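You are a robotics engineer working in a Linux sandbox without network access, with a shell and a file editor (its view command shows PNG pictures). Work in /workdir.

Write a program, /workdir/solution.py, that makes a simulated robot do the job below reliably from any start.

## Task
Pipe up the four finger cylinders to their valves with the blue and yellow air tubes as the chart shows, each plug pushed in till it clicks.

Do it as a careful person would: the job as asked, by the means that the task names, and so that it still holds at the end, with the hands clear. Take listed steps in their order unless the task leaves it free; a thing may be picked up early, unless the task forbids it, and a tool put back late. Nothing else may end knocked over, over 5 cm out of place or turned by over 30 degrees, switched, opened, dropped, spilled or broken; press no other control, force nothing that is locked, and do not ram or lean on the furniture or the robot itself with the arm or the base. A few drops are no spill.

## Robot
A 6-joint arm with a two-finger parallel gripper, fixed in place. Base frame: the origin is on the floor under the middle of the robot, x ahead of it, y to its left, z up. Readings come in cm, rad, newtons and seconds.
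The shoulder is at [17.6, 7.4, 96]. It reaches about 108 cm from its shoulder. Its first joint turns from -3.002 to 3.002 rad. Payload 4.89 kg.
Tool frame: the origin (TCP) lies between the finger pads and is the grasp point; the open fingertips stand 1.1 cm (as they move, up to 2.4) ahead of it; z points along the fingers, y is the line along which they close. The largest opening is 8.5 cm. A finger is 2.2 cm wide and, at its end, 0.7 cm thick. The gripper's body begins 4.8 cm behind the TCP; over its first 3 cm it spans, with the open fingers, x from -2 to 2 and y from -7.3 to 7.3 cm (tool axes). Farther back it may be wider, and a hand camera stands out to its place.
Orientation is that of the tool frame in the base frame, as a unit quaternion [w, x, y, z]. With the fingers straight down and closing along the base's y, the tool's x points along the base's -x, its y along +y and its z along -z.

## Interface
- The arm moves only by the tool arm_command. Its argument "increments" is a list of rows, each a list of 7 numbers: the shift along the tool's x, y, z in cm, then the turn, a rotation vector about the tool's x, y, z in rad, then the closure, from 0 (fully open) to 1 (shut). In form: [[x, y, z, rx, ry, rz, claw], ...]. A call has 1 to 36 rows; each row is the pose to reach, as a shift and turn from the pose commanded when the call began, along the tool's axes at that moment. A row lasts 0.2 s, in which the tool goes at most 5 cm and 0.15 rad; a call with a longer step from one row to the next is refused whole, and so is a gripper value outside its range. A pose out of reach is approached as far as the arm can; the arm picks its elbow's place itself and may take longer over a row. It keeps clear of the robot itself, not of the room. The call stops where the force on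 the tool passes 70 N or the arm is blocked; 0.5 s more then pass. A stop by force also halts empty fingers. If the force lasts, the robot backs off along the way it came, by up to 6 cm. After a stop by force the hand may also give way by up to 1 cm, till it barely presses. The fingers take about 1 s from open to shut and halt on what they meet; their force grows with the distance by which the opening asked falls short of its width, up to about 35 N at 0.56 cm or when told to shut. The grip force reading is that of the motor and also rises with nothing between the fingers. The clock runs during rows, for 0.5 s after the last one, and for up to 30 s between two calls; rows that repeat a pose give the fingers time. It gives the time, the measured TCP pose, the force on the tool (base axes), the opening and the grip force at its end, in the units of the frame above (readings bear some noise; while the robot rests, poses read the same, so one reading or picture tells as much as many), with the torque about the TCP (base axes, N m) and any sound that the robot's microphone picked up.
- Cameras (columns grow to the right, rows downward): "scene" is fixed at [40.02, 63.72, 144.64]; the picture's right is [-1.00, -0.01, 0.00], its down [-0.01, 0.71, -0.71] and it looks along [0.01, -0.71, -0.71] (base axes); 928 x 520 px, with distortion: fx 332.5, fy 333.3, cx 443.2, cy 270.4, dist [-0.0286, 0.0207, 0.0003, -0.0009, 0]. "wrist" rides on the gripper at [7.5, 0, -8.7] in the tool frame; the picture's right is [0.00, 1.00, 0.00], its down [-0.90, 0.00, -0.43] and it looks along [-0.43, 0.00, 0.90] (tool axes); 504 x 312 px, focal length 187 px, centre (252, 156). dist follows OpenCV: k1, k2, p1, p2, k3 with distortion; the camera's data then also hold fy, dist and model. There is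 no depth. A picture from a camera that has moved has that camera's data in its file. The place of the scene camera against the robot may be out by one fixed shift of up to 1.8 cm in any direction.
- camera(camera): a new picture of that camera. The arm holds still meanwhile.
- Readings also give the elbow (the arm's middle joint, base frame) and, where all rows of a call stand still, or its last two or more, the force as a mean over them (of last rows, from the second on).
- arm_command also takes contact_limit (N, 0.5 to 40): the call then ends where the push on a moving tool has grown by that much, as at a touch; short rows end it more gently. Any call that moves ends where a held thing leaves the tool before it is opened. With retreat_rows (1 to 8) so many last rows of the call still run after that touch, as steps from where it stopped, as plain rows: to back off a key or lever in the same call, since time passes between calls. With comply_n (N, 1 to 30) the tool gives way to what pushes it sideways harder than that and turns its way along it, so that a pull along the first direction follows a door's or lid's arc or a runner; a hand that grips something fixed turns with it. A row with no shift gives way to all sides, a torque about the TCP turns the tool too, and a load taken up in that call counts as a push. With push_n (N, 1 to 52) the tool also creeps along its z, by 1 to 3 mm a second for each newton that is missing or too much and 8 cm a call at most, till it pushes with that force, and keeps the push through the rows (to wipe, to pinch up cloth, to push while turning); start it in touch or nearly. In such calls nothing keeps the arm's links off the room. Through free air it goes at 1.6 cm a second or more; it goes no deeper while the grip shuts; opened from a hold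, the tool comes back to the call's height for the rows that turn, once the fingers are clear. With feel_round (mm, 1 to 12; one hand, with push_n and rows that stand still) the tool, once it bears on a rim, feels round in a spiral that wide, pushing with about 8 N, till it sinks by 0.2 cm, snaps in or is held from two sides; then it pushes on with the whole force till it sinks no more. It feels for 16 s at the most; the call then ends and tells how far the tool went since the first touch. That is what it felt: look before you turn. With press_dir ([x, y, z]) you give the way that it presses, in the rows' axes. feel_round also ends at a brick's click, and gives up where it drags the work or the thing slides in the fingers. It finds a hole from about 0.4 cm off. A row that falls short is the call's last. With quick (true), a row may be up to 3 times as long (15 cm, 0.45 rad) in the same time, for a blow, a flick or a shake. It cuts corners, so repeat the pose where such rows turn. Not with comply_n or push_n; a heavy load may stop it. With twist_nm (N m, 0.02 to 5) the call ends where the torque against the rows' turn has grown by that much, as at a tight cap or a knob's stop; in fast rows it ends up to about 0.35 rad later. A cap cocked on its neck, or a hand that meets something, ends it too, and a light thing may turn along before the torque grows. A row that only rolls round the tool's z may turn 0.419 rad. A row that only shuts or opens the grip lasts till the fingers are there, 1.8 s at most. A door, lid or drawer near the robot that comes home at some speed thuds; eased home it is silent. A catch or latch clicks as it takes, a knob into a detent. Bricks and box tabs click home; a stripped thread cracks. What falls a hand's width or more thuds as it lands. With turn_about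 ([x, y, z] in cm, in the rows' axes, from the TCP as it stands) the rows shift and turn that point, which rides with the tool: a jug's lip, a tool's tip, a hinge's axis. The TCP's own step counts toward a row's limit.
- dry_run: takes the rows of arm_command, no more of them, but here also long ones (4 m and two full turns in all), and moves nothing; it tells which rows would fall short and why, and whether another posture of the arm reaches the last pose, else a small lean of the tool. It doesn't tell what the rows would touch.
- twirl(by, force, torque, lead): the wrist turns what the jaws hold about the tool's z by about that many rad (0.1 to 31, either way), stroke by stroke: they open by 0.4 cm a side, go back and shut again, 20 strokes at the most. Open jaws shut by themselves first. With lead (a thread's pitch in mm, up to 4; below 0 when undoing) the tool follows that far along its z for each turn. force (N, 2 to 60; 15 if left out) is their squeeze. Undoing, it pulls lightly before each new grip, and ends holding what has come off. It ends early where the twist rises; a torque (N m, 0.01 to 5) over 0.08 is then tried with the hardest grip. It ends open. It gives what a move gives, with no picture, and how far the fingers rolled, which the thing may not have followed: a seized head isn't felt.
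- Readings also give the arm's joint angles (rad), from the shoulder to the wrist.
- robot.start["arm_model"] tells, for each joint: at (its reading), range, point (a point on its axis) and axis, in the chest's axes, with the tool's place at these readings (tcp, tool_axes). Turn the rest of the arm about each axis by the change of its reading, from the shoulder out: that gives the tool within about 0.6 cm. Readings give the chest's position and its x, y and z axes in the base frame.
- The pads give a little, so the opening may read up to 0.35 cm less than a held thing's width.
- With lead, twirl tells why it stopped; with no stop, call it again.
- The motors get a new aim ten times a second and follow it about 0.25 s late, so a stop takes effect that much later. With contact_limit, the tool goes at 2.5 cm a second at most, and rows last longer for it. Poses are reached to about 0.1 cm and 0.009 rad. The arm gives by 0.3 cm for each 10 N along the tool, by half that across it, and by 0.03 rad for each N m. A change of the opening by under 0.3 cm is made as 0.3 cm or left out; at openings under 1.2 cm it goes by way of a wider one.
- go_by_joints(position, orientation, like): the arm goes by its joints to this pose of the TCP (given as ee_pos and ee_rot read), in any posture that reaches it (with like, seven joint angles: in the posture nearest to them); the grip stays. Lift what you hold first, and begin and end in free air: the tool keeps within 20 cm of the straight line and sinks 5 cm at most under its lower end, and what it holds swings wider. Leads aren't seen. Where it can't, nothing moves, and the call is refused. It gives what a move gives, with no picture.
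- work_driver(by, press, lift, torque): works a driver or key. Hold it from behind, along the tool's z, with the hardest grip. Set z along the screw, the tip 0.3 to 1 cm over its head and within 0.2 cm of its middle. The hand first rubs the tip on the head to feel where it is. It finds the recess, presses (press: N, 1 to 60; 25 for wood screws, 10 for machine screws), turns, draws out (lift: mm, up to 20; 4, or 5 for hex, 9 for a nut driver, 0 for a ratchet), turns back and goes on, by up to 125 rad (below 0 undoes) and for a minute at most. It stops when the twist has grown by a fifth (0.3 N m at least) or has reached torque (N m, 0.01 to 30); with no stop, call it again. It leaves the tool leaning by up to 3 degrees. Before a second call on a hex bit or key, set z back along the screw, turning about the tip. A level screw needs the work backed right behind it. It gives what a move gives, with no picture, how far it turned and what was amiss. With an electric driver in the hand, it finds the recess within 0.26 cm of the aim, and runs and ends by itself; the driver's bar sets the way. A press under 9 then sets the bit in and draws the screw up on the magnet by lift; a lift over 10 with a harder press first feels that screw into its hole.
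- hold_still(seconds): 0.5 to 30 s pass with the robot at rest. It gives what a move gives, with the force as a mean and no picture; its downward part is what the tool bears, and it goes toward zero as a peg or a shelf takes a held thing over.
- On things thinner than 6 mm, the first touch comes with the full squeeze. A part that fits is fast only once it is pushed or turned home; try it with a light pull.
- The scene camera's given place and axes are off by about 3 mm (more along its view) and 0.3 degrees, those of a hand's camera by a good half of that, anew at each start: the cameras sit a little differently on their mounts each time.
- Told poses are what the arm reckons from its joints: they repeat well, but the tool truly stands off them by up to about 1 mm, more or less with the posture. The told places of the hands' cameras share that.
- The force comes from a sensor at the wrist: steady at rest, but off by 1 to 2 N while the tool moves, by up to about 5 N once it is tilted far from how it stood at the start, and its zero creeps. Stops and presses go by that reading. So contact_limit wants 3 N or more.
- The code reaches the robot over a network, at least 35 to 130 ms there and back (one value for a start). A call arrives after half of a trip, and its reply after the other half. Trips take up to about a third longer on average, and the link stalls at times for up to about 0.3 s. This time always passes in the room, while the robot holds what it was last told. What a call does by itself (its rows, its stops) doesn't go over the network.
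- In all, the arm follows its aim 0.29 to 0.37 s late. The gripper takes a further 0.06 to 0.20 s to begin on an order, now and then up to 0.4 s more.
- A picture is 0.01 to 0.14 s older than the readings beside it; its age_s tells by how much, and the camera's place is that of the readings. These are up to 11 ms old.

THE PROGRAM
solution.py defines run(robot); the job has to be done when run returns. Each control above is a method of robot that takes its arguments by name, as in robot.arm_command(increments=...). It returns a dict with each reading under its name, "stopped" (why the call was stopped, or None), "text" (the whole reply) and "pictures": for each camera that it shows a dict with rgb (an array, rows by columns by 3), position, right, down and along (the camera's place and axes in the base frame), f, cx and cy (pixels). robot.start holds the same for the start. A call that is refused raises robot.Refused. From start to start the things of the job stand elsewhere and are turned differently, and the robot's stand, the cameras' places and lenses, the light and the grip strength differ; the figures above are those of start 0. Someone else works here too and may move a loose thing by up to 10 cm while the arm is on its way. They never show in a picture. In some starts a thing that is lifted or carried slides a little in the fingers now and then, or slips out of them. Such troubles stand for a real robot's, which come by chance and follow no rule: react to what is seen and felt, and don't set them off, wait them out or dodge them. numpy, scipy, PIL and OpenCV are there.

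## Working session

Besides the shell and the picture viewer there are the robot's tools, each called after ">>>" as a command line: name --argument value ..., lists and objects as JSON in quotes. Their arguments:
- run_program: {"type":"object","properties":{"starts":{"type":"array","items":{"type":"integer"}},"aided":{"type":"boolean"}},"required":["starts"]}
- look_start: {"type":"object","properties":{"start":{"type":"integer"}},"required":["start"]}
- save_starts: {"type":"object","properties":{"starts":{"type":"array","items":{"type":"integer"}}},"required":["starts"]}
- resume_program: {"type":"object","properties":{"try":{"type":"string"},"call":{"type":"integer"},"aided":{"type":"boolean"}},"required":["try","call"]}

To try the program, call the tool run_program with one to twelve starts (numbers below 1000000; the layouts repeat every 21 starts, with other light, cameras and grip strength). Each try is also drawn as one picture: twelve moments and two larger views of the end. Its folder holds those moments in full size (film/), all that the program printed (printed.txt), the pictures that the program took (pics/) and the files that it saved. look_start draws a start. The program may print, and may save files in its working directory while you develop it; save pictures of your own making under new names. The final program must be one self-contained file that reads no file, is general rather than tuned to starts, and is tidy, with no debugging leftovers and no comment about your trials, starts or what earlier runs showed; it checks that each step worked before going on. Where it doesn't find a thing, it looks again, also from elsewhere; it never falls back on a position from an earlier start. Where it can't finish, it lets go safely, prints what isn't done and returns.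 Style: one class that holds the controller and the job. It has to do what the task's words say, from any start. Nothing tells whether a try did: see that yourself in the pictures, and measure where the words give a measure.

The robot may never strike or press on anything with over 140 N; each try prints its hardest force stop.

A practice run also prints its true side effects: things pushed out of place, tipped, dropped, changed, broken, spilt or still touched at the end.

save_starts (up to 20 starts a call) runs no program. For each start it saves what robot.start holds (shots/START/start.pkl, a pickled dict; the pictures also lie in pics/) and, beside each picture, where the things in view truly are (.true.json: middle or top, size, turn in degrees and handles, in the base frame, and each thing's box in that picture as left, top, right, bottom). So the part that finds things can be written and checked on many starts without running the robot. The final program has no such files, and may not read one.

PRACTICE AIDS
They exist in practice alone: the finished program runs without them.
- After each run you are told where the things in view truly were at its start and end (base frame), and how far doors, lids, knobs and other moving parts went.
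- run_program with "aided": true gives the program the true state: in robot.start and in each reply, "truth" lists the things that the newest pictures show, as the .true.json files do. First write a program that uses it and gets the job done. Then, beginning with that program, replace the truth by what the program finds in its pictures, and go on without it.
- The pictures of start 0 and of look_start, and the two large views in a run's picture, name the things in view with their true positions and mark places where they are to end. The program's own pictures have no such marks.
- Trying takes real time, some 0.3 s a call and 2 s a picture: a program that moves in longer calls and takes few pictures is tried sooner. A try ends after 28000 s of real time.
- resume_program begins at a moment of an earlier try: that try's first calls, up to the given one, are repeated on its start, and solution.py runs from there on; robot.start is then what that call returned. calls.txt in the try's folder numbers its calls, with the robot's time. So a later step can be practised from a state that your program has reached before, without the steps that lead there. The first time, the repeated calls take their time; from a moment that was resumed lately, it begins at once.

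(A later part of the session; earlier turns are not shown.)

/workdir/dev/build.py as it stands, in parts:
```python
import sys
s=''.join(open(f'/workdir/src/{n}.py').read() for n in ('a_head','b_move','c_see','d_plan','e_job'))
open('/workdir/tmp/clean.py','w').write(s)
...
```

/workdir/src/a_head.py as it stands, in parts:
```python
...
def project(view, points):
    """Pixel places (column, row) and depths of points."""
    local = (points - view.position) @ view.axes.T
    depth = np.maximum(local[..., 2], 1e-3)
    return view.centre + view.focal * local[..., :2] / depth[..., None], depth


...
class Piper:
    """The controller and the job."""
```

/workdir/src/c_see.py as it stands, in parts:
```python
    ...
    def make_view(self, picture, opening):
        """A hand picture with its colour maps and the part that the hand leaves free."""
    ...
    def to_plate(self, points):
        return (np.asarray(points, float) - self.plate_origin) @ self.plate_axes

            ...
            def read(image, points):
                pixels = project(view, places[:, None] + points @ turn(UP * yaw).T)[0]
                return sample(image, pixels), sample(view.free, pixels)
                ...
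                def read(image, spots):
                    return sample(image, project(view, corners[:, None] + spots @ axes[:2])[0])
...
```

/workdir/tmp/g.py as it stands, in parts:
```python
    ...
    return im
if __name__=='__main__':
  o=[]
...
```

```bash
cd /workdir && for d in runs/009_*; do echo == $d; cat $d/log.txt | tr -s ' ' | cut -c1-420; done
```

```text
== runs/009_start11
4 0s chart BADC 0.45 [27.35 18.05 0.1 ]
12 0s calib 58 0.11 [61.93 -0.03 74.04] [-0.08 0.11 0.08 0.11 0.03 -0.12]
25 0s stock 6 7s 0:b[-14.2 22.7 0.7]y-93p-8>1 1:b[-18.4 22.9 0.6]y-93p-8>0 2:b[ 0.1 22. 0.6]y-93p-5>3 3:b[ 4.3 21.8 0.7]y-93p-3>2 4:b[25.5 10.2 10.2]y163p30>- 5:b[-13.5 23.2 2.6]y-46p59>- 6:y[13.6 24.8 0.6]y-101p0>7 7:y[17.7 24.1 0.7]y-100p-1>6 8:y[-9.6 24.1 0.5]y-84p2>9 9:y[-5.4 24.4 0.6]y-84p3>8 10:y[ 29.1 -11.1 5.4]y106p60>-
29 0s refit b[-18.4 22.8 0.6]y-93p-1 0.90 0.89 n2 err[ 0.02 -0.02 -0.02] tilt 89/90
29 0s pick b[-18.4 22.8 0.7]y-93p-0 slant 40 cost 0.91 z [-0.03 -0.77 -0.64] held [-0.21 0. 2.83]
31 0s refit b[-18.4 22.8 0.7]y-93p-0 0.89 0.88 n3 err[ 0.01 -0.02 0. ] tilt 90/90
36 0s hold 1.4 None err[ 0.06 -0.02 0. ] tilt 90/90 | fit 0.93 [ 0.19 0.06 -0.3 ] -9 err[0. 0.09 0.34] tilt 81/90
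40 0s hold 1.4 None err[ 0.06 -0.05 -0.12] tilt 0/0 | fit 0.77 [0.04 0. 0.19] -1 err[ 0.08 -0.14 -0.29] tilt 2/0
43 77s enter ('1', 'blue') yaw 285 True 0.53 [0. 0.02]
46 82s ! snap None F [-3.5 -3.6 22. ] [-12.1 11.6 10. ]
46 82s push True 0:0.85 0:1.24
61 0s stock 6 8s 1b>- 1:b[-12.4 18.9 1.1]y124p-26>- 2:b[ 4.3 21.7 0.6]y-93p-4>3 3:b[ 0.1 22. 0.7]y-93p-3>2 4:b[-13.6 12.7 14.3]y128p-39>- 5:y[13.6 24.9 0.6]y-100p-1>6 6:y[17.7 24. 0.6]y-101p-0>5 7:y[-9.6 24. 0.5]y-84p2>8 8:y[-5.4 24.5 0.6]y-84p2>7
61 0s SETBACK [('1', 'blue'), ('B', 'blue')] no plug for it is in sight
73 0s stock 6 6s 1b>- 1:b[-12.4 18.8 1.1]y124p-28>- 2:b[ 0.1 22. 0.7]y-93p-3>3 3:b[ 4.3 21.7 0.7]y-93p-3>2 4:y[13.6 24.9 0.7]y-100p-1>6 5:y[-5.4 24.5 0.6]y-84p2>7 6:y[17.7 24.1 0.6]y-100p-1>4 7:y[-9.6 24.1 0.6]y-83p2>5
73 0s SETBACK [('1', 'blue'), ('B', 'blue')] no plug for it is in sight
85 0s stock 6 8s 1b>2 1:b[ 0.1 22. 0.7]y-94p-1>3 2:b[-12.4 18.8 1. ]y124p-29>1b 3:b[ 4.3 21.8 0.6]y-93p-4>1 4:b[25.8 10.3 10.8]y155p40>- 5:b[24.5 9.3 13. ]y125p37>- 6:b[-0.1 7.2 8.8]y32p51>- 7:b[-9.4 9.5 17.9]y51p-47>- 8:y[-9.6 24. 0.7]y-85p9>- 9:y[-5.4 24.4 0.3]y-82p-12>- 10:y[13.6 24.9 0.6]y-101p1>11 11:y[17.7 24.1 0.6]y-101p-2>10 12:y[29.2 9.2 11.6]y132p37>- 13:y[33.9 40.2 14.6]y-155p31>- 14:y[-0.5 -7.8 11. ]y104p
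89 0s refit b[-12.4 18.8 1. ]y123p-30 0.90 0.92 n2 err[-0.07 0.11 -0.07] tilt 60/61
89 0s pick b[-12.4 18.8 1. ]y123p-30 slant 40 cost 0.30 z [-0.29 0.22 -0.93] held [-0.11 0. 2.74]
91 0s refit b[-12.4 18.8 1. ]y124p-30 0.91 0.91 n3 err[-0.08 0.11 -0.06] tilt 60/61
95 0s hold 1.47 None err[-0.06 0.13 -0.06] tilt 60/61 | fit 0.92 [ 0.12 -0. -0.16] -5 err[-0.06 0.2 0.12] tilt 55/61
98 0s hold 1.47 None err[ 0.06 0.05 -0.16] tilt 0/2 | fit 0.76 [ 0.07 0.01 -0. ] 0 err[ 0.05 0.11 -0.21] tilt 0/2
103 193s enter ('B', 'blue') yaw 285 True 0.96 f:0.96 [-0.04 0.22]
113 215s push False 0:0.97 0:0.96 3:0.97 -7:1.03 3:1.01 3:1.01 -7:1.08 -3:1.09 0:1.09
116 0s hold 1.4 None err[-0.02 0.02 -0.24] tilt 0/2 | fit 0.78 [-0.11 0.02 0.08] -2 err[ 0.04 -0.11 -0.23] tilt 3/2
118 223s enter ('B', 'blue') yaw 285 True 0.67 [0.04 0.07]
121 228s ! snap None F [-0.3 -2.8 20.9] [0.2 6.1 9.4]
121 228s push True 0:1.09 0:1.50
136 0s stock 6 11s 2:b[ 0.1 22. 0.6]y-93p-3>3 3:b[ 4.2 21.7 0.7]y-94p-1>2 4:y[13.6 24.9 0.6]y-100p-4>5 5:y[17.7 24. 0.7]y-101p-1>4 6:y[-9.6 24.1 0.5]y-84p2>7 7:y[-5.4 24.6 0.5]y-84p2>6
140 0s refit y[13.6 24.9 0.5]y-101p-0 0.85 0.85 n2 
140 0s pick y[13.6 24.9 0.7]y-101p-0 slant 40 cost 0.90 z [-0.14 -0.75 -0.64] held [-0.21 0. 2.83]
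142 0s refit y[13.6 24.9 0.6]y-101p0 0.85 0.84 n3 
146 0s hold 1.4 None | fit 0.91 [ 0.12 0.07 -0.01] -4 
150 0s hold 1.4 None | fit 0.88 [ 0.11 -0.02 0.22] -2 
153 312s enter ('1', 'yellow') yaw 285 True 0.77 f:0.77 [0.09 0.01]
157 320s ! snap None F [-5. -1. 20.6] [-8.1 11.5 10.2]
157 320s push True 0:0.78 0:0.81 3:1.20
172 0s stock 6 12s 1y>7 3:b[ 4.3 21.7 0.7]y-93p-3>4 4:b[ 0.1 22. 0.7]y-93p-3>3 5:b[ 30.5 -10.3 9. ]y145p-21>- 6:b[30.7 -9.6 11. ]y110p50>- 7:y[16.4 20.4 0.9]y27p-20>1y 8:y[-9.6 24.1 0.5]y-84p2>9 9:y[-5.4 24.5 0.6]y-84p1>8 10:y[31.9 40.8 15.9]y-165p50>- 11:y[ 29. -11. 5.6]y100p69>- 12:y[-7.5 9.5 10.4]y-47p83>- 13:y[-0.7 12.3 9.4]y-67p78>-
176 0s refit y[16.4 20.4 0.8]y24p-23 0.85 0.85 n2 
176 0s pick y[16.4 20.4 0.8]y24p-23 slant 46 cost 0.09 z [ 0.32 0.14 -0.94] held [0.36 0. 2.48]
179 0s refit y[16.4 20.4 0.9]y24p-23 0.84 0.81 n3 
183 0s hold 1.45 None | fit 0.93 [ 0.19 -0.01 0.14] -1 
186 0s hold 1.45 None | fit 0.79 [ 0.04 -0.03 0.41] 1 
189 400s enter ('B', 'yellow') yaw 240 True 0.72 f:0.72 [-0.07 -0.16]
191 403s ! snap None F [-1.5 -0.8 11.8] [8.6 5.4 9.8]
191 403s push True 0:1.13
194 410s END filled 4 setbacks 2 real 345s cpu 65s
== runs/009_start2
4 0s chart BADC 0.46 [27.78 21.85 0.1 ]
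12 0s calib 59 0.15 [66.85 -5.01 74.04] [-0.04 0. -0.2 0.12 -0.07 0.01]
25 0s stock 6 9s 0:b[-16.9 23.5 0.7]y-91p-5>2 1:b[ 4.3 23.3 0.7]y-88p-1>3 2:b[-12.8 23.4 0.6]y-91p-3>0 3:b[ 0.2 23. 0.7]y-87p-2>1 4:b[31.3 -7. 8.4]y157p-37>- 5:y[16.2 26.1 0.6]y-95p-4>6 6:y[20.3 25.6 0.6]y-94p-5>5 7:y[-11.3 29.3 0.4]y-118p-3>8 8:y[-7.5 27.4 0.5]y-117p-1>7 9:y[12.4 67.9 2.2]y-165p16>- 10:y[-3.5 52. 14.4]y50p-25>- 11:y[-2.6 55.8 12.7]y-137p24>- 12:y[ 22. -10.4 17.6]y-72p-27>-
29 0s refit b[-17. 23.4 0.6]y-90p-0 0.87 0.85 n2 err[-0.04 -0.09 -0.03] tilt 90/90
29 0s pick b[-17. 23.4 0.7]y-90p-0 slant 40 cost 0.91 z [ 0. -0.77 -0.64] held [-0.21 0. 2.83]
31 0s refit b[-17. 23.4 0.7]y-90p-0 0.87 0.87 n3 err[-0.03 -0.09 -0.01] tilt 90/90
35 0s hold 1.4 None err[ 0.01 -0.09 -0. ] tilt 90/90 | fit 0.90 [ 0.15 0.02 -0.17] -8 err[-0.01 -0.06 0.22] tilt 82/90
39 0s hold 1.4 None err[-0.01 -0.02 -0.1 ] tilt 0/0 | fit 0.74 [0.14 0.01 0.03] -5 err[-0.02 0.08 -0.22] tilt 5/0
44 82s enter ('1', 'blue') yaw 285 True 0.77 f:0.77 [-0. 0.05]
46 85s ! snap None F [ 0.3 0.4 11.3] [-12.1 11.6 10. ]
46 85s push True 0:1.27
61 0s stock 6 14s 1b>1 1:b[-11.3 19.6 0.8]y119p-14>1b 2:b[ 4.4 23.2 0.7]y-86p-5>3 3:b[ 0.2 23. 0.7]y-87p-3>2 4:b[23.8 12.5 13.2]y-179p14>- 5:b[21.7 11.5 15.8]y-177p22>- 6:b[-0.2 5.3 6.1]y-31p33>- 7:b[21.5 9.9 20.9]y119p61>- 8:y[20.2 25.6 0.7]y-94p-4>11 9:y[-11.3 29.3 0.4]y-117p-3>10 10:y[-7.5 27.4 0.5]y-117p-0>9 11:y[16.1 26.1 0.7]y-96p-0>8 12:y[-13. 54.5 13.2]y-147p12>- 13:y[-3.4 52. 14.4]y46p-24>- 14:y[-2.3 56.6 12
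65 0s refit b[-11.4 19.6 0.8]y119p-14 0.89 0.90 n2 err[-0.11 0.11 -0.1 ] tilt 76/77
65 0s pick b[-11.4 19.6 0.8]y119p-14 slant 52 cost 0.60 z [-0.34 0.28 -0.9 ] held [0.25 0. 2.78]
67 0s refit b[-11.4 19.6 0.8]y119p-14 0.89 0.89 n3 err[-0.1 0.13 -0.1 ] tilt 76/77
72 0s hold 1.43 None err[-0.02 0.12 -0.1 ] tilt 76/77 | fit 0.92 [ 0.15 -0.01 -0.22] -9 err[-0.01 0.18 0.16] tilt 68/77
75 0s hold 1.4 None err[ 0.01 -0.04 -0.17] tilt 0/2 | fit 0.73 [ 0.17 -0.01 -0.17] -0 err[ 0.01 0.2 -0.19] tilt 1/2
80 159s enter ('B', 'blue') yaw 270 True 0.86 f:0.86 [ 0.16 -0.12]
82 161s ! snap None F [-2.2 1.1 14.5] [0.8 6.3 9.4]
82 161s push True 0:1.43
97 0s stock 6 11s 2:b[ 4.4 23.1 0.6]y-87p-3>3 3:b[ 0.2 23.1 0.6]y-86p-7>2 4:b[23.8 12.4 13. ]y-179p11>- 5:b[21.5 9.9 20.8]y124p60>- 6:y[20.3 25.6 0.7]y-93p-6>7 7:y[16.2 26.2 0.5]y-95p-5>6 8:y[-7.5 27.4 0.5]y-117p0>9 9:y[-11.3 29.3 0.5]y-117p-2>8 10:y[12.5 67.9 2.3]y-168p13>- 11:y[29. 67. 3.]y118p-31>- 12:y[20.9 -9.2 18.4]y-72p-25>-
103 0s refit y[20.3 25.7 0.5]y-96p-0 0.82 0.83 n2 
103 0s pick y[20.3 25.7 0.7]y-96p-0 slant 58 cost 1.69 z [-0.05 -0.53 -0.85] held [0.37 0. 2.85]
105 0s refit y[20.3 25.7 0.5]y-97p-0 0.81 0.79 n3 
110 0s hold 1.4 None | fit 0.90 [ 0.18 0.05 -0.13] -8 
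114 0s hold 1.4 None | fit 0.49 [-0.58 -0.07 -0.2 ] 9 
118 254s enter ('1', 'yellow') yaw 285 True 0.44 [0.04 0.02]
120 257s ! snap None F [ 1.3 4. 13. ] [-8.1 11.7 9.9]
120 257s push True 0:1.20
135 0s stock 6 17s 1y>6 3:b[ 4.4 23.2 0.7]y-88p-0>4 4:b[ 0.2 23.1 0.6]y-87p-4>3 5:b[23.9 12.4 13. ]y-180p7>- 6:y[ 6.8 21.2 1. ]y70p-28>1y 7:y[-7.5 27.4 0.5]y-117p-1>8 8:y[-11.3 29.3 0.5]y-117p-2>7 9:y[12.2 67.7 2.4]y175p2>- 10:y[-3.4 52.2 14.2]y48p-25>- 11:y[-7.2 9.4 11.2]y-40p73>- 12:y[ 6.2 6.6 10.9]y-86p37>- 13:y[5.4 9.9 8.6]y114p-30>- 14:y[ 5. 11.3 7.4]y-85p36>- 15:y[ 1.4 6.9 14.2]y163p10>- 16:y[-1. 7.6 14.4]y-13p
139 0s refit y[ 6.8 21.2 1. ]y69p-30 0.86 0.84 n2 
139 0s pick y[ 6.8 21.2 1. ]y69p-30 slant 40 cost 0.26 z [ 0.13 0.32 -0.94] held [0.22 0. 2.47]
141 0s refit y[ 6.8 21.2 1. ]y69p-29 0.86 0.86 n3 
146 0s hold 1.51 None | fit 0.91 [ 0.22 -0.03 -0.14] -7 
149 0s hold 1.51 None | fit 0.89 [ 0.13 -0.05 0.05] -2 
151 330s enter ('B', 'yellow') yaw 225 True 0.47 [ 0.02 -0.03]
153 333s ! snap None F [-0.4 0.5 8. ] [9.1 5.2 9.8]
153 333s push True 0:1.26
156 340s END filled 4 setbacks 0 real 296s cpu 62s
```

```bash
cd /workdir && cat > dev/off.py <<'E'
import sys,pickle,time,json,glob,os
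exec(''.join(open(f'/workdir/src/{n}.py').read() for n in ('a_head','b_move','c_see','d_plan','e_job')))
np.set_printoptions(precision=2,suppress=True,linewidth=200)
START=pickle.load(open('/workdir/shots/0/start.pkl','rb'))
def picture(d,n):
    c=json.load(open(f'{d}/pics/{n:03d}_wrist.json')); c['rgb']=cv2.imread(f'{d}/pics/{n:03d}_wrist.png')[:,:,::-1]; return c
def load(f,views=True):
    D=pickle.load(open(f,'rb')); P=Piper(SimpleNamespace(start=START))
    for k,v in D['state'].items(): setattr(P,k,v)
    P.plugs=[SimpleNamespace(**p) for p in P.plugs]
    for p in P.plugs: p.mate=None if p.mate is None else P.plugs[p.mate]
    V=[]
    for n,o,t,tool in D['views'] if views else ():
        v=P.make_view(picture(os.path.dirname(f),n),o); v.truth=t; v.tool=tool; v.n=n; V.append(v)
    return P,V,D
def overlay(P,v,sc=1.0,img=None):
    im=cv2.resize(np.ascontiguousarray((v.rgb if img is None else img)[:,:,::-1]).astype(np.uint8),None,fx=sc,fy=sc,interpolation=cv2.INTER_CUBIC)
    px=lambda c:((project(v,np.array(c))[0].clip(-2000,2000)+.5)*sc*16).astype(np.int32)
    for i,p in enumerate(P.plugs):
        col=(0,0,255) if p.colour=='blue' else (255,0,255)
        if len(getattr(p,'tube',[]))>1:
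            for q in px(p.tube): cv2.circle(im,tuple(q),12,col,-1,cv2.LINE_AA,4)
        if not p.port:
            a,b=px([p.middle-2*p.axis,p.middle+2*p.axis]); cv2.line(im,tuple(a),tuple(b),(0,0,0),1,cv2.LINE_AA,4); cv2.putText(im,str(i),tuple(b//16),0,.4,(255,255,255),1)
    cv2.putText(im,str(v.n),(3,14),0,.5,(0,0,255),1)
    return im
def grid(ims,cols,out='/workdir/tmp/a.png'):
    ims=list(ims)
    while len(ims)%cols: ims.append(ims[0]*0)
    cv2.imwrite(out,np.vstack([np.hstack(ims[i:i+cols]) for i in range(0,len(ims),cols)]))
def pl(P,p): return f"{p.colour[0]}{np.round(P.to_plate(p.middle),1)}y{np.degrees(np.arctan2(p.axis[1],p.axis[0])):.0f}p{np.degrees(np.arcsin(p.axis[2])):.0f}"
if __name__=='__main__':
    ims=[]
    for f in sys.argv[1:]:
        P,V,D=load(f); ims+=[overlay(P,v) for v in V]
    grid(ims,3)
E
python3 dev/off.py runs/009_start11/d_0061_stock.pkl runs/009_start2/d_0135_stock.pkl
```

```text
Traceback (most recent call last):
  File "/workdir/dev/off.py", line 35, in <module>
    P,V,D=load(f); ims+=[overlay(P,v) for v in V]
          ~~~~^^^
  File "/workdir/dev/off.py", line 14, in load
    v=P.make_view(picture(os.path.dirname(f),n),o); v.truth=t; v.tool=tool; v.n=n; V.append(v)
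                  ~~~~~~~^^^^^^^^^^^^^^^^^^^^^^
  File "/workdir/dev/off.py", line 6, in picture
    c=json.load(open(f'{d}/pics/{n:03d}_wrist.json')); c['rgb']=cv2.imread(f'{d}/pics/{n:03d}_wrist.png')[:,:,::-1]; return c
                ~~~~^^^^^^^^^^^^^^^^^^^^^^^^^^^^^^^^
FileNotFoundError: [Errno 2] No such file or directory: 'runs/009_start11/pics/052_wrist.json'
```

View /workdir/tmp/a.png

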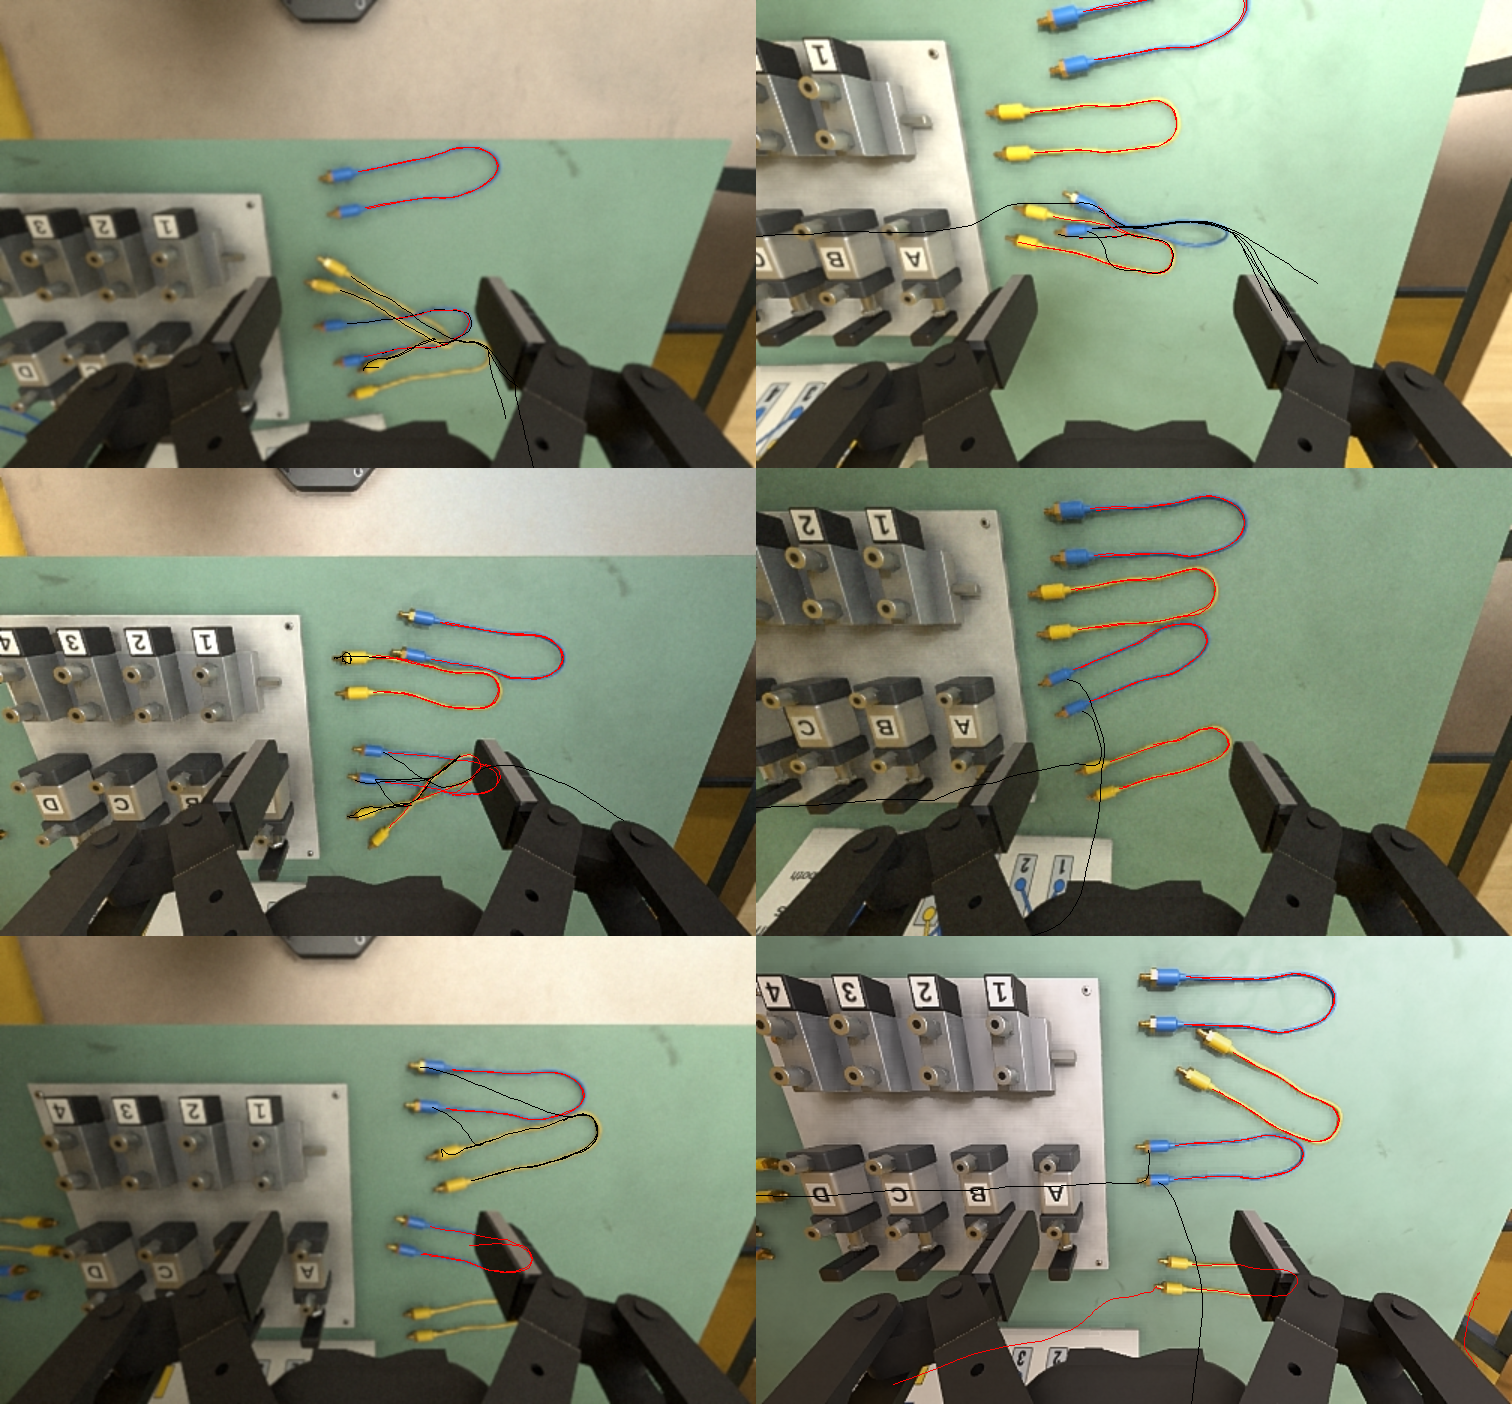

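```bash
cd /workdir; ls; ls runs | tail -30; ls runs/009_start11 runs/009_start11/pics | head -120; wc -l src/*.py dev/*.py
```

```text
dev
pics
runs
shots
solution.py
src
start0
tmp
003_start11
004_start11
005_start0
005_start1
005_start14
005_start16
005_start18
005_start2
005_start20
005_start3
005_start4
005_start7
005_start8
005_start9
006_start11
007_start11
007_start32
007_start53
007_start74
008_start11
008_start32
008_start53
008_start74
008_start95
009_start11
009_start2
runs/009_start11:
calls.txt
d_0012_calib.pkl
d_0025_stock.pkl
d_0029_refit.pkl
d_0031_refit.pkl
d_0036_hold.pkl
d_0040_hold.pkl
d_0061_stock.pkl
d_0073_stock.pkl
d_0085_stock.pkl
d_0089_refit.pkl
d_0091_refit.pkl
d_0095_hold.pkl
d_0098_hold.pkl
d_0116_hold.pkl
d_0136_stock.pkl
d_0140_refit.pkl
d_0142_refit.pkl
d_0146_hold.pkl
d_0150_hold.pkl
d_0172_stock.pkl
d_0176_refit.pkl
d_0179_refit.pkl
d_0183_hold.pkl
d_0186_hold.pkl
film
film.png
log.txt
pics
printed.txt
solution.py

runs/009_start11/pics:
000_scene.json
000_scene.png
000_wrist.json
000_wrist.png
002_wrist.json
002_wrist.png
005_wrist.json
005_wrist.png
007_wrist.json
007_wrist.png
010_wrist.json
010_wrist.png
012_wrist.json
012_wrist.png
015_wrist.json
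015_wrist.png
018_wrist.json
018_wrist.png
021_wrist.json
021_wrist.png
023_wrist.json
023_wrist.png
025_wrist.json
025_wrist.png
028_wrist.json
028_wrist.png
030_wrist.json
030_wrist.png
033_wrist.json
033_wrist.png
035_wrist.json
035_wrist.png
038_wrist.json
038_wrist.png
044_wrist.json
044_wrist.png
049_wrist.json
049_wrist.png
063_wrist.json
063_wrist.png
066_wrist.json
066_wrist.png
068_wrist.json
068_wrist.png
070_wrist.json
070_wrist.png
073_wrist.json
073_wrist.png
075_wrist.json
075_wrist.png
078_wrist.json
078_wrist.png
080_wrist.json
080_wrist.png
082_wrist.json
082_wrist.png
084_wrist.json
084_wrist.png
087_wrist.json
087_wrist.png
089_wrist.json
089_wrist.png
092_wrist.json
092_wrist.png
094_wrist.json
094_wrist.png
096_wrist.json
096_wrist.png
098_wrist.json
098_wrist.png
101_wrist.json
101_wrist.png
103_wrist.json
103_wrist.png
106_wrist.json
106_wrist.png
108_wrist.json
108_wrist.png
110_wrist.json
110_wrist.png
115_wrist.json
115_wrist.png
119_wrist.json
119_wrist.png
140_wrist.json
140_wrist.png
  229 src/a_head.py
   77 src/b_move.py
  395 src/c_see.py
  179 src/d_plan.py
  315 src/e_job.py
   50 dev/base.py
    7 dev/build.py
   18 dev/geo.py
   12 dev/mont.py
   36 dev/off.py
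   97 dev/wrap.py
 1415 total
```

```bash
cd /workdir; cat src/a_head.py src/b_move.py
```

```text
"""Pipe four finger cylinders to their valves with blue and yellow air tubes.

The hand camera finds the plate, the chart and the plugs. A plug is taken by its
barrel with the hand leaning along it, stood upright over its port and pushed in
till the microphone hears it snap. Lengths are in cm, angles in rad.
"""
from functools import lru_cache
from itertools import combinations, permutations, product
from types import SimpleNamespace

import cv2
import numpy as np
from scipy import ndimage
from scipy.optimize import least_squares
from scipy.spatial.distance import cdist
from scipy.spatial.transform import Rotation

UP = np.array([0.0, 0.0, 1.0])
TABLE = 74.0

# The plate's frame: origin on the table under its middle, x to the rear, y to the left.
VALVE_Y = (9.6, 3.2, -3.2, -9.6)
CYLINDER_Y = (12.6, 4.2, -4.2, -12.6)
PORTS = {}
for index in range(4):
    PORTS["1234"[index], "blue"] = np.array([-11.6, VALVE_Y[index], 7.35])
    PORTS["1234"[index], "yellow"] = np.array([-7.6, VALVE_Y[index], 7.35])
    PORTS["ABCD"[index], "blue"] = np.array([0.7, CYLINDER_Y[index], 7.0])
    PORTS["ABCD"[index], "yellow"] = np.array([8.0, CYLINDER_Y[index], 7.0])
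# Blocks that stand on the table: x from, x to, y of the middle, half width, top, shade.
BLOCKS = [(-17.0, 17.0, 0.0, 17.5, 0.8, 0.8), (-13.1, -6.1, 0.0, 12.2, 2.6, 0.6),
          (-12.1, -9.0, 0.0, 15.0, 2.2, None)]
for index in range(4):
    BLOCKS += [(-13.1, -6.1, VALVE_Y[index], 1.3, 5.6, 0.55),
               (-15.8, -13.1, VALVE_Y[index], 1.35, 5.9, 0.1),
               (-15.5, -13.4, VALVE_Y[index], 1.05, 5.92, 0.85),
               (-0.7, 1.8, CYLINDER_Y[index], 2.0, 5.1, 0.2),
               (1.8, 6.8, CYLINDER_Y[index], 1.9, 5.0, 0.7),
               (6.8, 9.3, CYLINDER_Y[index], 2.0, 5.1, 0.2),
               (9.3, 12.6, CYLINDER_Y[index], 0.8, 3.8, None),
               (12.6, 14.2, CYLINDER_Y[index], 1.1, 6.5, 0.1)]
BLOCKS += [(x - 0.8, x + 0.8, y, 0.8, z, None) for x, y, z in PORTS.values()]
TABLE_FRONT, TABLE_BACK, TABLE_SIDE = -23.0, 48.0, 70.0

# The chart: its size and slope, and its blue dots from its lower left corner.
CHART_SIZE = (42.4, 30.3)
CHART_SLOPE = np.radians(60.0)
CHART_VALVES = np.array([[x, 5.9] for x in (6.55, 11.55, 16.6, 21.6)])
CHART_CYLINDERS = np.array([[x, 16.2] for x in (4.15, 10.75, 17.35, 23.95)])

# A plug along its axis, from its middle towards its tip: from, to, radius.
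STEM, NUT, BARREL = (0.55, 1.9, 0.29), (0.05, 0.55, 0.74), (-1.95, 0.05, 0.7)
BOOT, TUBE = (-2.45, -1.95, 0.32), (-3.6, -2.45, 0.2)
TIP, SEAT_DEPTH, PLUG_WIDTH = 1.95, 1.15, 1.4
TUBE_LENGTH, TUBE_STEP = 35.2, 0.8

# The arm: first axis, sideways offset of the wrist, links, joint ranges.
ARM_BASE = np.array([6.0, 0.0, 96.0])
WRIST_OFFSET, UPPER_ARM, FOREARM, WRIST_LINK, HAND_LENGTH = 13.4, 42.5, 39.2, 10.0, 24.2
JOINT_LOW = np.array([-2.9, -1.6, 0.2, -1.05, 0.3, -2.97])
JOINT_HIGH = np.array([2.9, 1.9, 2.78, 4.65, 2.84, 2.97])
CAMERA_PLACE = np.array([7.5, 0.0, -8.7])
CAMERA_AXES = np.array([[0.0, 1.0, 0.0], [-0.903, 0.0, -0.43], [-0.43, 0.0, 0.903]])
FULL_OPENING, PICK_OPENING, RELEASE_OPENING = 8.5, 3.0, 2.5


def unit(vector):
    vector = np.asarray(vector, float)
    return vector / np.maximum(np.linalg.norm(vector, axis=-1, keepdims=True), 1e-9)


def turn(rotation_vector):
    return Rotation.from_rotvec(rotation_vector).as_matrix()


def heading(angle):
    return np.array([np.cos(angle), np.sin(angle), 0.0])


def frame(z, x):
    """The axes (columns) with this z and with x as near as may be to the given one."""
    z = unit(z)
    x = unit(x - z * np.dot(x, z))
    return np.column_stack([x, np.cross(z, x), z])


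def angle_between(a, b):
    return np.arccos(np.clip(np.dot(unit(a), unit(b)), -1.0, 1.0))


def ramp(value, low, high):
    return np.clip((value - low) / (high - low), 0.0, 1.0)


def posture(position, axes, slack=0.0):
    """The joint angles (elbow up) for a tool pose and the arm's joint places, or None."""
    wrist = position - HAND_LENGTH * axes[:, 2]
    x, y, _ = wrist - ARM_BASE
    if np.hypot(x, y) < WRIST_OFFSET + 5.0:
        return None
    pan = np.arctan2(y, x) - np.arcsin(WRIST_OFFSET / np.hypot(x, y))
    out, across = heading(pan), heading(pan + np.pi / 2)
    link = unit(np.cross(axes[:, 2], across))
    knuckle = wrist - WRIST_LINK * link
    far, high = (knuckle - ARM_BASE) @ out, knuckle[2] - ARM_BASE[2]
    cosine = (far ** 2 + high ** 2 - UPPER_ARM ** 2 - FOREARM ** 2) / (2 * UPPER_ARM * FOREARM)
    if abs(cosine) > 1.0:
        return None
    bend = np.arccos(cosine)
    lift = np.arctan2(far, high) - np.arctan2(FOREARM * np.sin(bend), UPPER_ARM + FOREARM * cosine)
    joints = np.array([pan, lift, bend, lift + bend + np.arctan2(link[2], link @ out),
                       np.arccos(axes[:, 2] @ across),
                       np.arctan2(np.cross(axes[:, 0], link) @ axes[:, 2], -link @ axes[:, 0])])
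    if np.any(joints < JOINT_LOW - slack) or np.any(joints > JOINT_HIGH + slack):
        return None
    elbow = ARM_BASE + UPPER_ARM * (out * np.sin(lift) + UP * np.cos(lift))
    return SimpleNamespace(joints=joints, wrist=wrist, knuckle=knuckle, elbow=elbow, across=across)


def fingertip(opening):
    """How far the fingertips stand ahead of the TCP."""
    return np.sqrt(5.715 ** 2 - (opening / 2 - 0.49) ** 2) - 3.25


def hand_bars(opening):
    """The jaws' parts as bars in the tool's y-z plane: two ends, half thickness, half width."""
    tip, half = fingertip(opening), opening / 2
    swing = np.arcsin(3.76 / 5.715) - np.arcsin((half - 0.49) / 5.715)
    joint = (3.06 + 3.17 * np.cos(swing - 0.12), -8.3 + 3.17 * np.sin(swing - 0.12))
    pivot, heel = (half + 0.78, tip - 4.5), (half + 2.57, tip - 5.1)
    bars = [((half + 0.36, tip - 0.36), (half + 0.36, tip - 3.9), 0.36, 1.1),
            ((half + 0.75, tip - 2.2), (half + 0.95, tip - 4.2), 0.4, 0.8),
            (pivot, heel, 0.65, 1.35), ((1.27, -7.66), pivot, 0.62, 1.95),
            (joint, heel, 0.65, 1.35), ((3.06, -8.3), joint, 0.65, 0.8)]
    mirrored = [((-a[0], a[1]), (-b[0], b[1]), thick, wide) for a, b, thick, wide in bars]
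    return bars + mirrored + [((-1.2, -5.6), (1.2, -5.6), 0.8, 1.7), ((-2.4, -8.2), (2.4, -8.2), 1.3, 2.0)]


@lru_cache
def hand_balls(opening):
    """Balls (x, y, z, radius) in the tool frame that stand for the hand and its camera."""
    balls = []
    for start, end, thick, wide in hand_bars(opening):
        count = int(np.hypot(*np.subtract(end, start)) / (1.8 * thick)) + 2
        side = max(wide - 0.8 * thick, 0.0)
        balls += [(x, y, z, thick) for y, z in np.linspace(start, end, count) for x in (-side, 0.0, side)]
    balls += [(0.0, 0.0, z, 4.0) for z in (-12.0, -15.0, -18.0, -21.0, -24.0)] + [(0.0, 0.0, -26.5, 4.2)]
    balls += [(x, y, -10.0, 1.3) for x, y in 2.6 * np.array([heading(a)[:2] for a in np.arange(8) * np.pi / 4])]
    balls += [(-4.6, y, z, 1.3) for y in (-1.2, 1.2) for z in (-9.2, -11.4)]
    balls += [(8.1, y, -9.9, 1.9) for y in (-0.7, 0.7)] + [(4.6, 0.0, -11.8, 0.7), (5.8, 0.0, -11.2, 0.7)]
    return np.array(balls)


def between(start, end, step, swing):
    """Poses along the straight way from one pose to another, without the first."""
    rotation = Rotation.from_matrix(start[1].T @ end[1]).as_rotvec()
    count = int(max(np.linalg.norm(end[0] - start[0]) / step, np.linalg.norm(rotation) / swing)) + 1
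    shares = np.arange(1, count + 1)[:, None] / count
    return list(zip(start[0] + shares * (end[0] - start[0]), start[1] @ turn(shares * rotation)))


def directions_around(count):
    """Directions spread evenly over the sphere, from the top down."""
    turns = np.arange(count)
    rise = 1.0 - (2 * turns + 1) / count
    flat = np.sqrt(1.0 - rise ** 2)
    return np.column_stack([flat * np.cos(2.39996 * turns), flat * np.sin(2.39996 * turns), rise])


def project(view, points):
    """Pixel places (column, row) and depths of points."""
    local = (points - view.position) @ view.axes.T
    depth = np.maximum(local[..., 2], 1e-3)
    return view.centre + view.focal * local[..., :2] / depth[..., None], depth


def rays(view, pixels):
    local = (np.asarray(pixels, float) - view.centre) / view.focal
    return unit(np.concatenate([local, np.ones_like(local[..., :1])], -1) @ view.axes)


def on_level(view, pixels, height):
    directions = rays(view, pixels)
    return view.position + directions * ((height - view.position[2]) / np.minimum(directions[..., 2:], -0.05))


def sample(image, pixels):
    """An image's values at pixel places, zero outside it."""
    flat = pixels.reshape(-1, 2)
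    values = ndimage.map_coordinates(image, [flat[:, 1], flat[:, 0]], order=1, mode="constant")
    return values.reshape(pixels.shape[:-1])


def cylinder_cover(directions, origin, middle, axis, part, blur):
    """How far each ray is covered by a round part of a plug, and where along the plug it enters."""
    start, end, radius = part
    cosine = directions @ axis
    sine = np.sqrt(np.maximum(1.0 - cosine ** 2, 1e-4))
    offset = origin - middle
    aside = (directions @ np.cross(axis, offset)) / sine
    station = (offset @ axis - cosine * (directions @ offset)) / sine ** 2
    chord = np.sqrt(np.maximum(radius ** 2 - aside ** 2, 0.0))
    beyond = np.maximum(np.maximum(start - station, station - end), 0.0) * sine
    inside = np.minimum(station - start, end - station) * sine + chord * np.abs(cosine)
    cap = (1.0 - np.hypot(aside / radius, beyond / (radius * np.abs(cosine) + 1e-3))) * radius
    margin = np.minimum(radius - np.abs(aside), np.maximum(inside, cap))
    return 0.5 + 0.5 * np.tanh(margin / blur), station * sine - chord * cosine, sine


def plug_cover(directions, origin, middle, axis, blur):
    """How far each ray sees a plug's coloured parts and its brass parts."""
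    stem, _, _ = cylinder_cover(directions, origin, middle, axis, STEM, blur)
    nut, entry, sine = cylinder_cover(directions, origin, middle, axis, NUT, blur)
    plastic = np.max([cylinder_cover(directions, origin, middle, axis, part, blur)[0]
                      for part in (BARREL, BOOT, TUBE)], axis=0)
    brass = np.maximum(stem, nut)
    in_front = 0.5 + 0.5 * np.tanh((entry - NUT[0] * sine) / blur)
    whole = np.minimum(plastic + brass, 1.0)
    share = brass * (1.0 - plastic * (1.0 - in_front))
    return whole - share, share


class Setback(Exception):
    """A step of the job did not work."""


class Piper:
    """The controller and the job."""


    def __init__(self, robot):
        self.robot = robot
        self.opening = FULL_OPENING
        self.mount_error = np.zeros(6)
        self.filled = []
        self.plugs = []
        self.held = None
        self.sounds = []
        self.random = np.random.default_rng(0)
        self.note(robot.start)

    # ------------------------------------------------------------------ moving

    def note(self, reply):
        w, x, y, z = reply["ee_rot"]
        self.position = np.array(reply["ee_pos"], float)
        self.axes = Rotation.from_quat([x, y, z, w]).as_matrix()
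        self.force = np.array(reply["force"], float)
        self.torque = 100.0 * np.array(reply["wrist_torque"], float)
        self.width = reply["grip_width"]
        self.sounds.append(str(reply.get("heard", "")))
        return reply.get("stopped")

    def command(self, rows, **options):
        """Send rows of shifts and turns with the present grip; tell why the call stopped, if it did."""
        claw = 1.0 - self.opening / FULL_OPENING
        options = {name: np.asarray(value).tolist() for name, value in options.items() if value is not None}
        return self.note(self.robot.arm_command(increments=[[*map(float, row), claw] for row in rows], **options))

    def follow(self, poses, limit=None):
        """Run the tool through poses that lie a row apart; tell why it stopped, if it did."""
        for first in range(0, len(poses), 22):
            rows = [[*(position - self.position) @ self.axes, *Rotation.from_matrix(self.axes.T @ axes).as_rotvec()]
                    for position, axes in poses[first:first + 22]]
            stopped = self.command(rows, contact_limit=limit)
            if stopped:
                return stopped
        return None

    def glide(self, position, axes=None, step=4.0, limit=None):
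        """Go straight to a pose."""
        goal = position, self.axes if axes is None else axes
        return self.follow(between((self.position, self.axes), goal, step, 0.125), limit)

    def settle(self, position, axes):
        """Take out what a move left between the tool and its pose."""
        for _ in range(2):
            if np.linalg.norm(position - self.position) > 0.07 or np.abs(axes - self.axes).max() > 0.012:
                self.glide(position, axes, 1.0)

        self.opening = opening
        self.command([np.zeros(6)] * 2)

    def travel(self, position, axes, anchor=None):
        """Go to a pose round whatever is in the way, and gently where tubes may catch."""
        way = self.plan_way(position, axes, anchor)
        if way is None:
            raise Setback("there is no free way")
        stopped = self.follow(way.poses, 10.0 if self.opening == 0.0 or way.brush > 0.0 else None)
        if stopped:
            raise Setback(f"the arm stopped on its way: {stopped}")

    def look_at(self, target, offset, yaw=0.0):
        """A picture of a place from about this offset, or None where the hand can't get there."""
        for position, axes in self.view_poses(target, np.asarray(offset, float), yaw):
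            try:
                self.travel(position, axes)
            except Setback:
                continue
            return self.picture()
        return None

    def picture(self):
        return self.make_view(self.robot.camera(camera="wrist")["pictures"]["wrist"], self.width)
```

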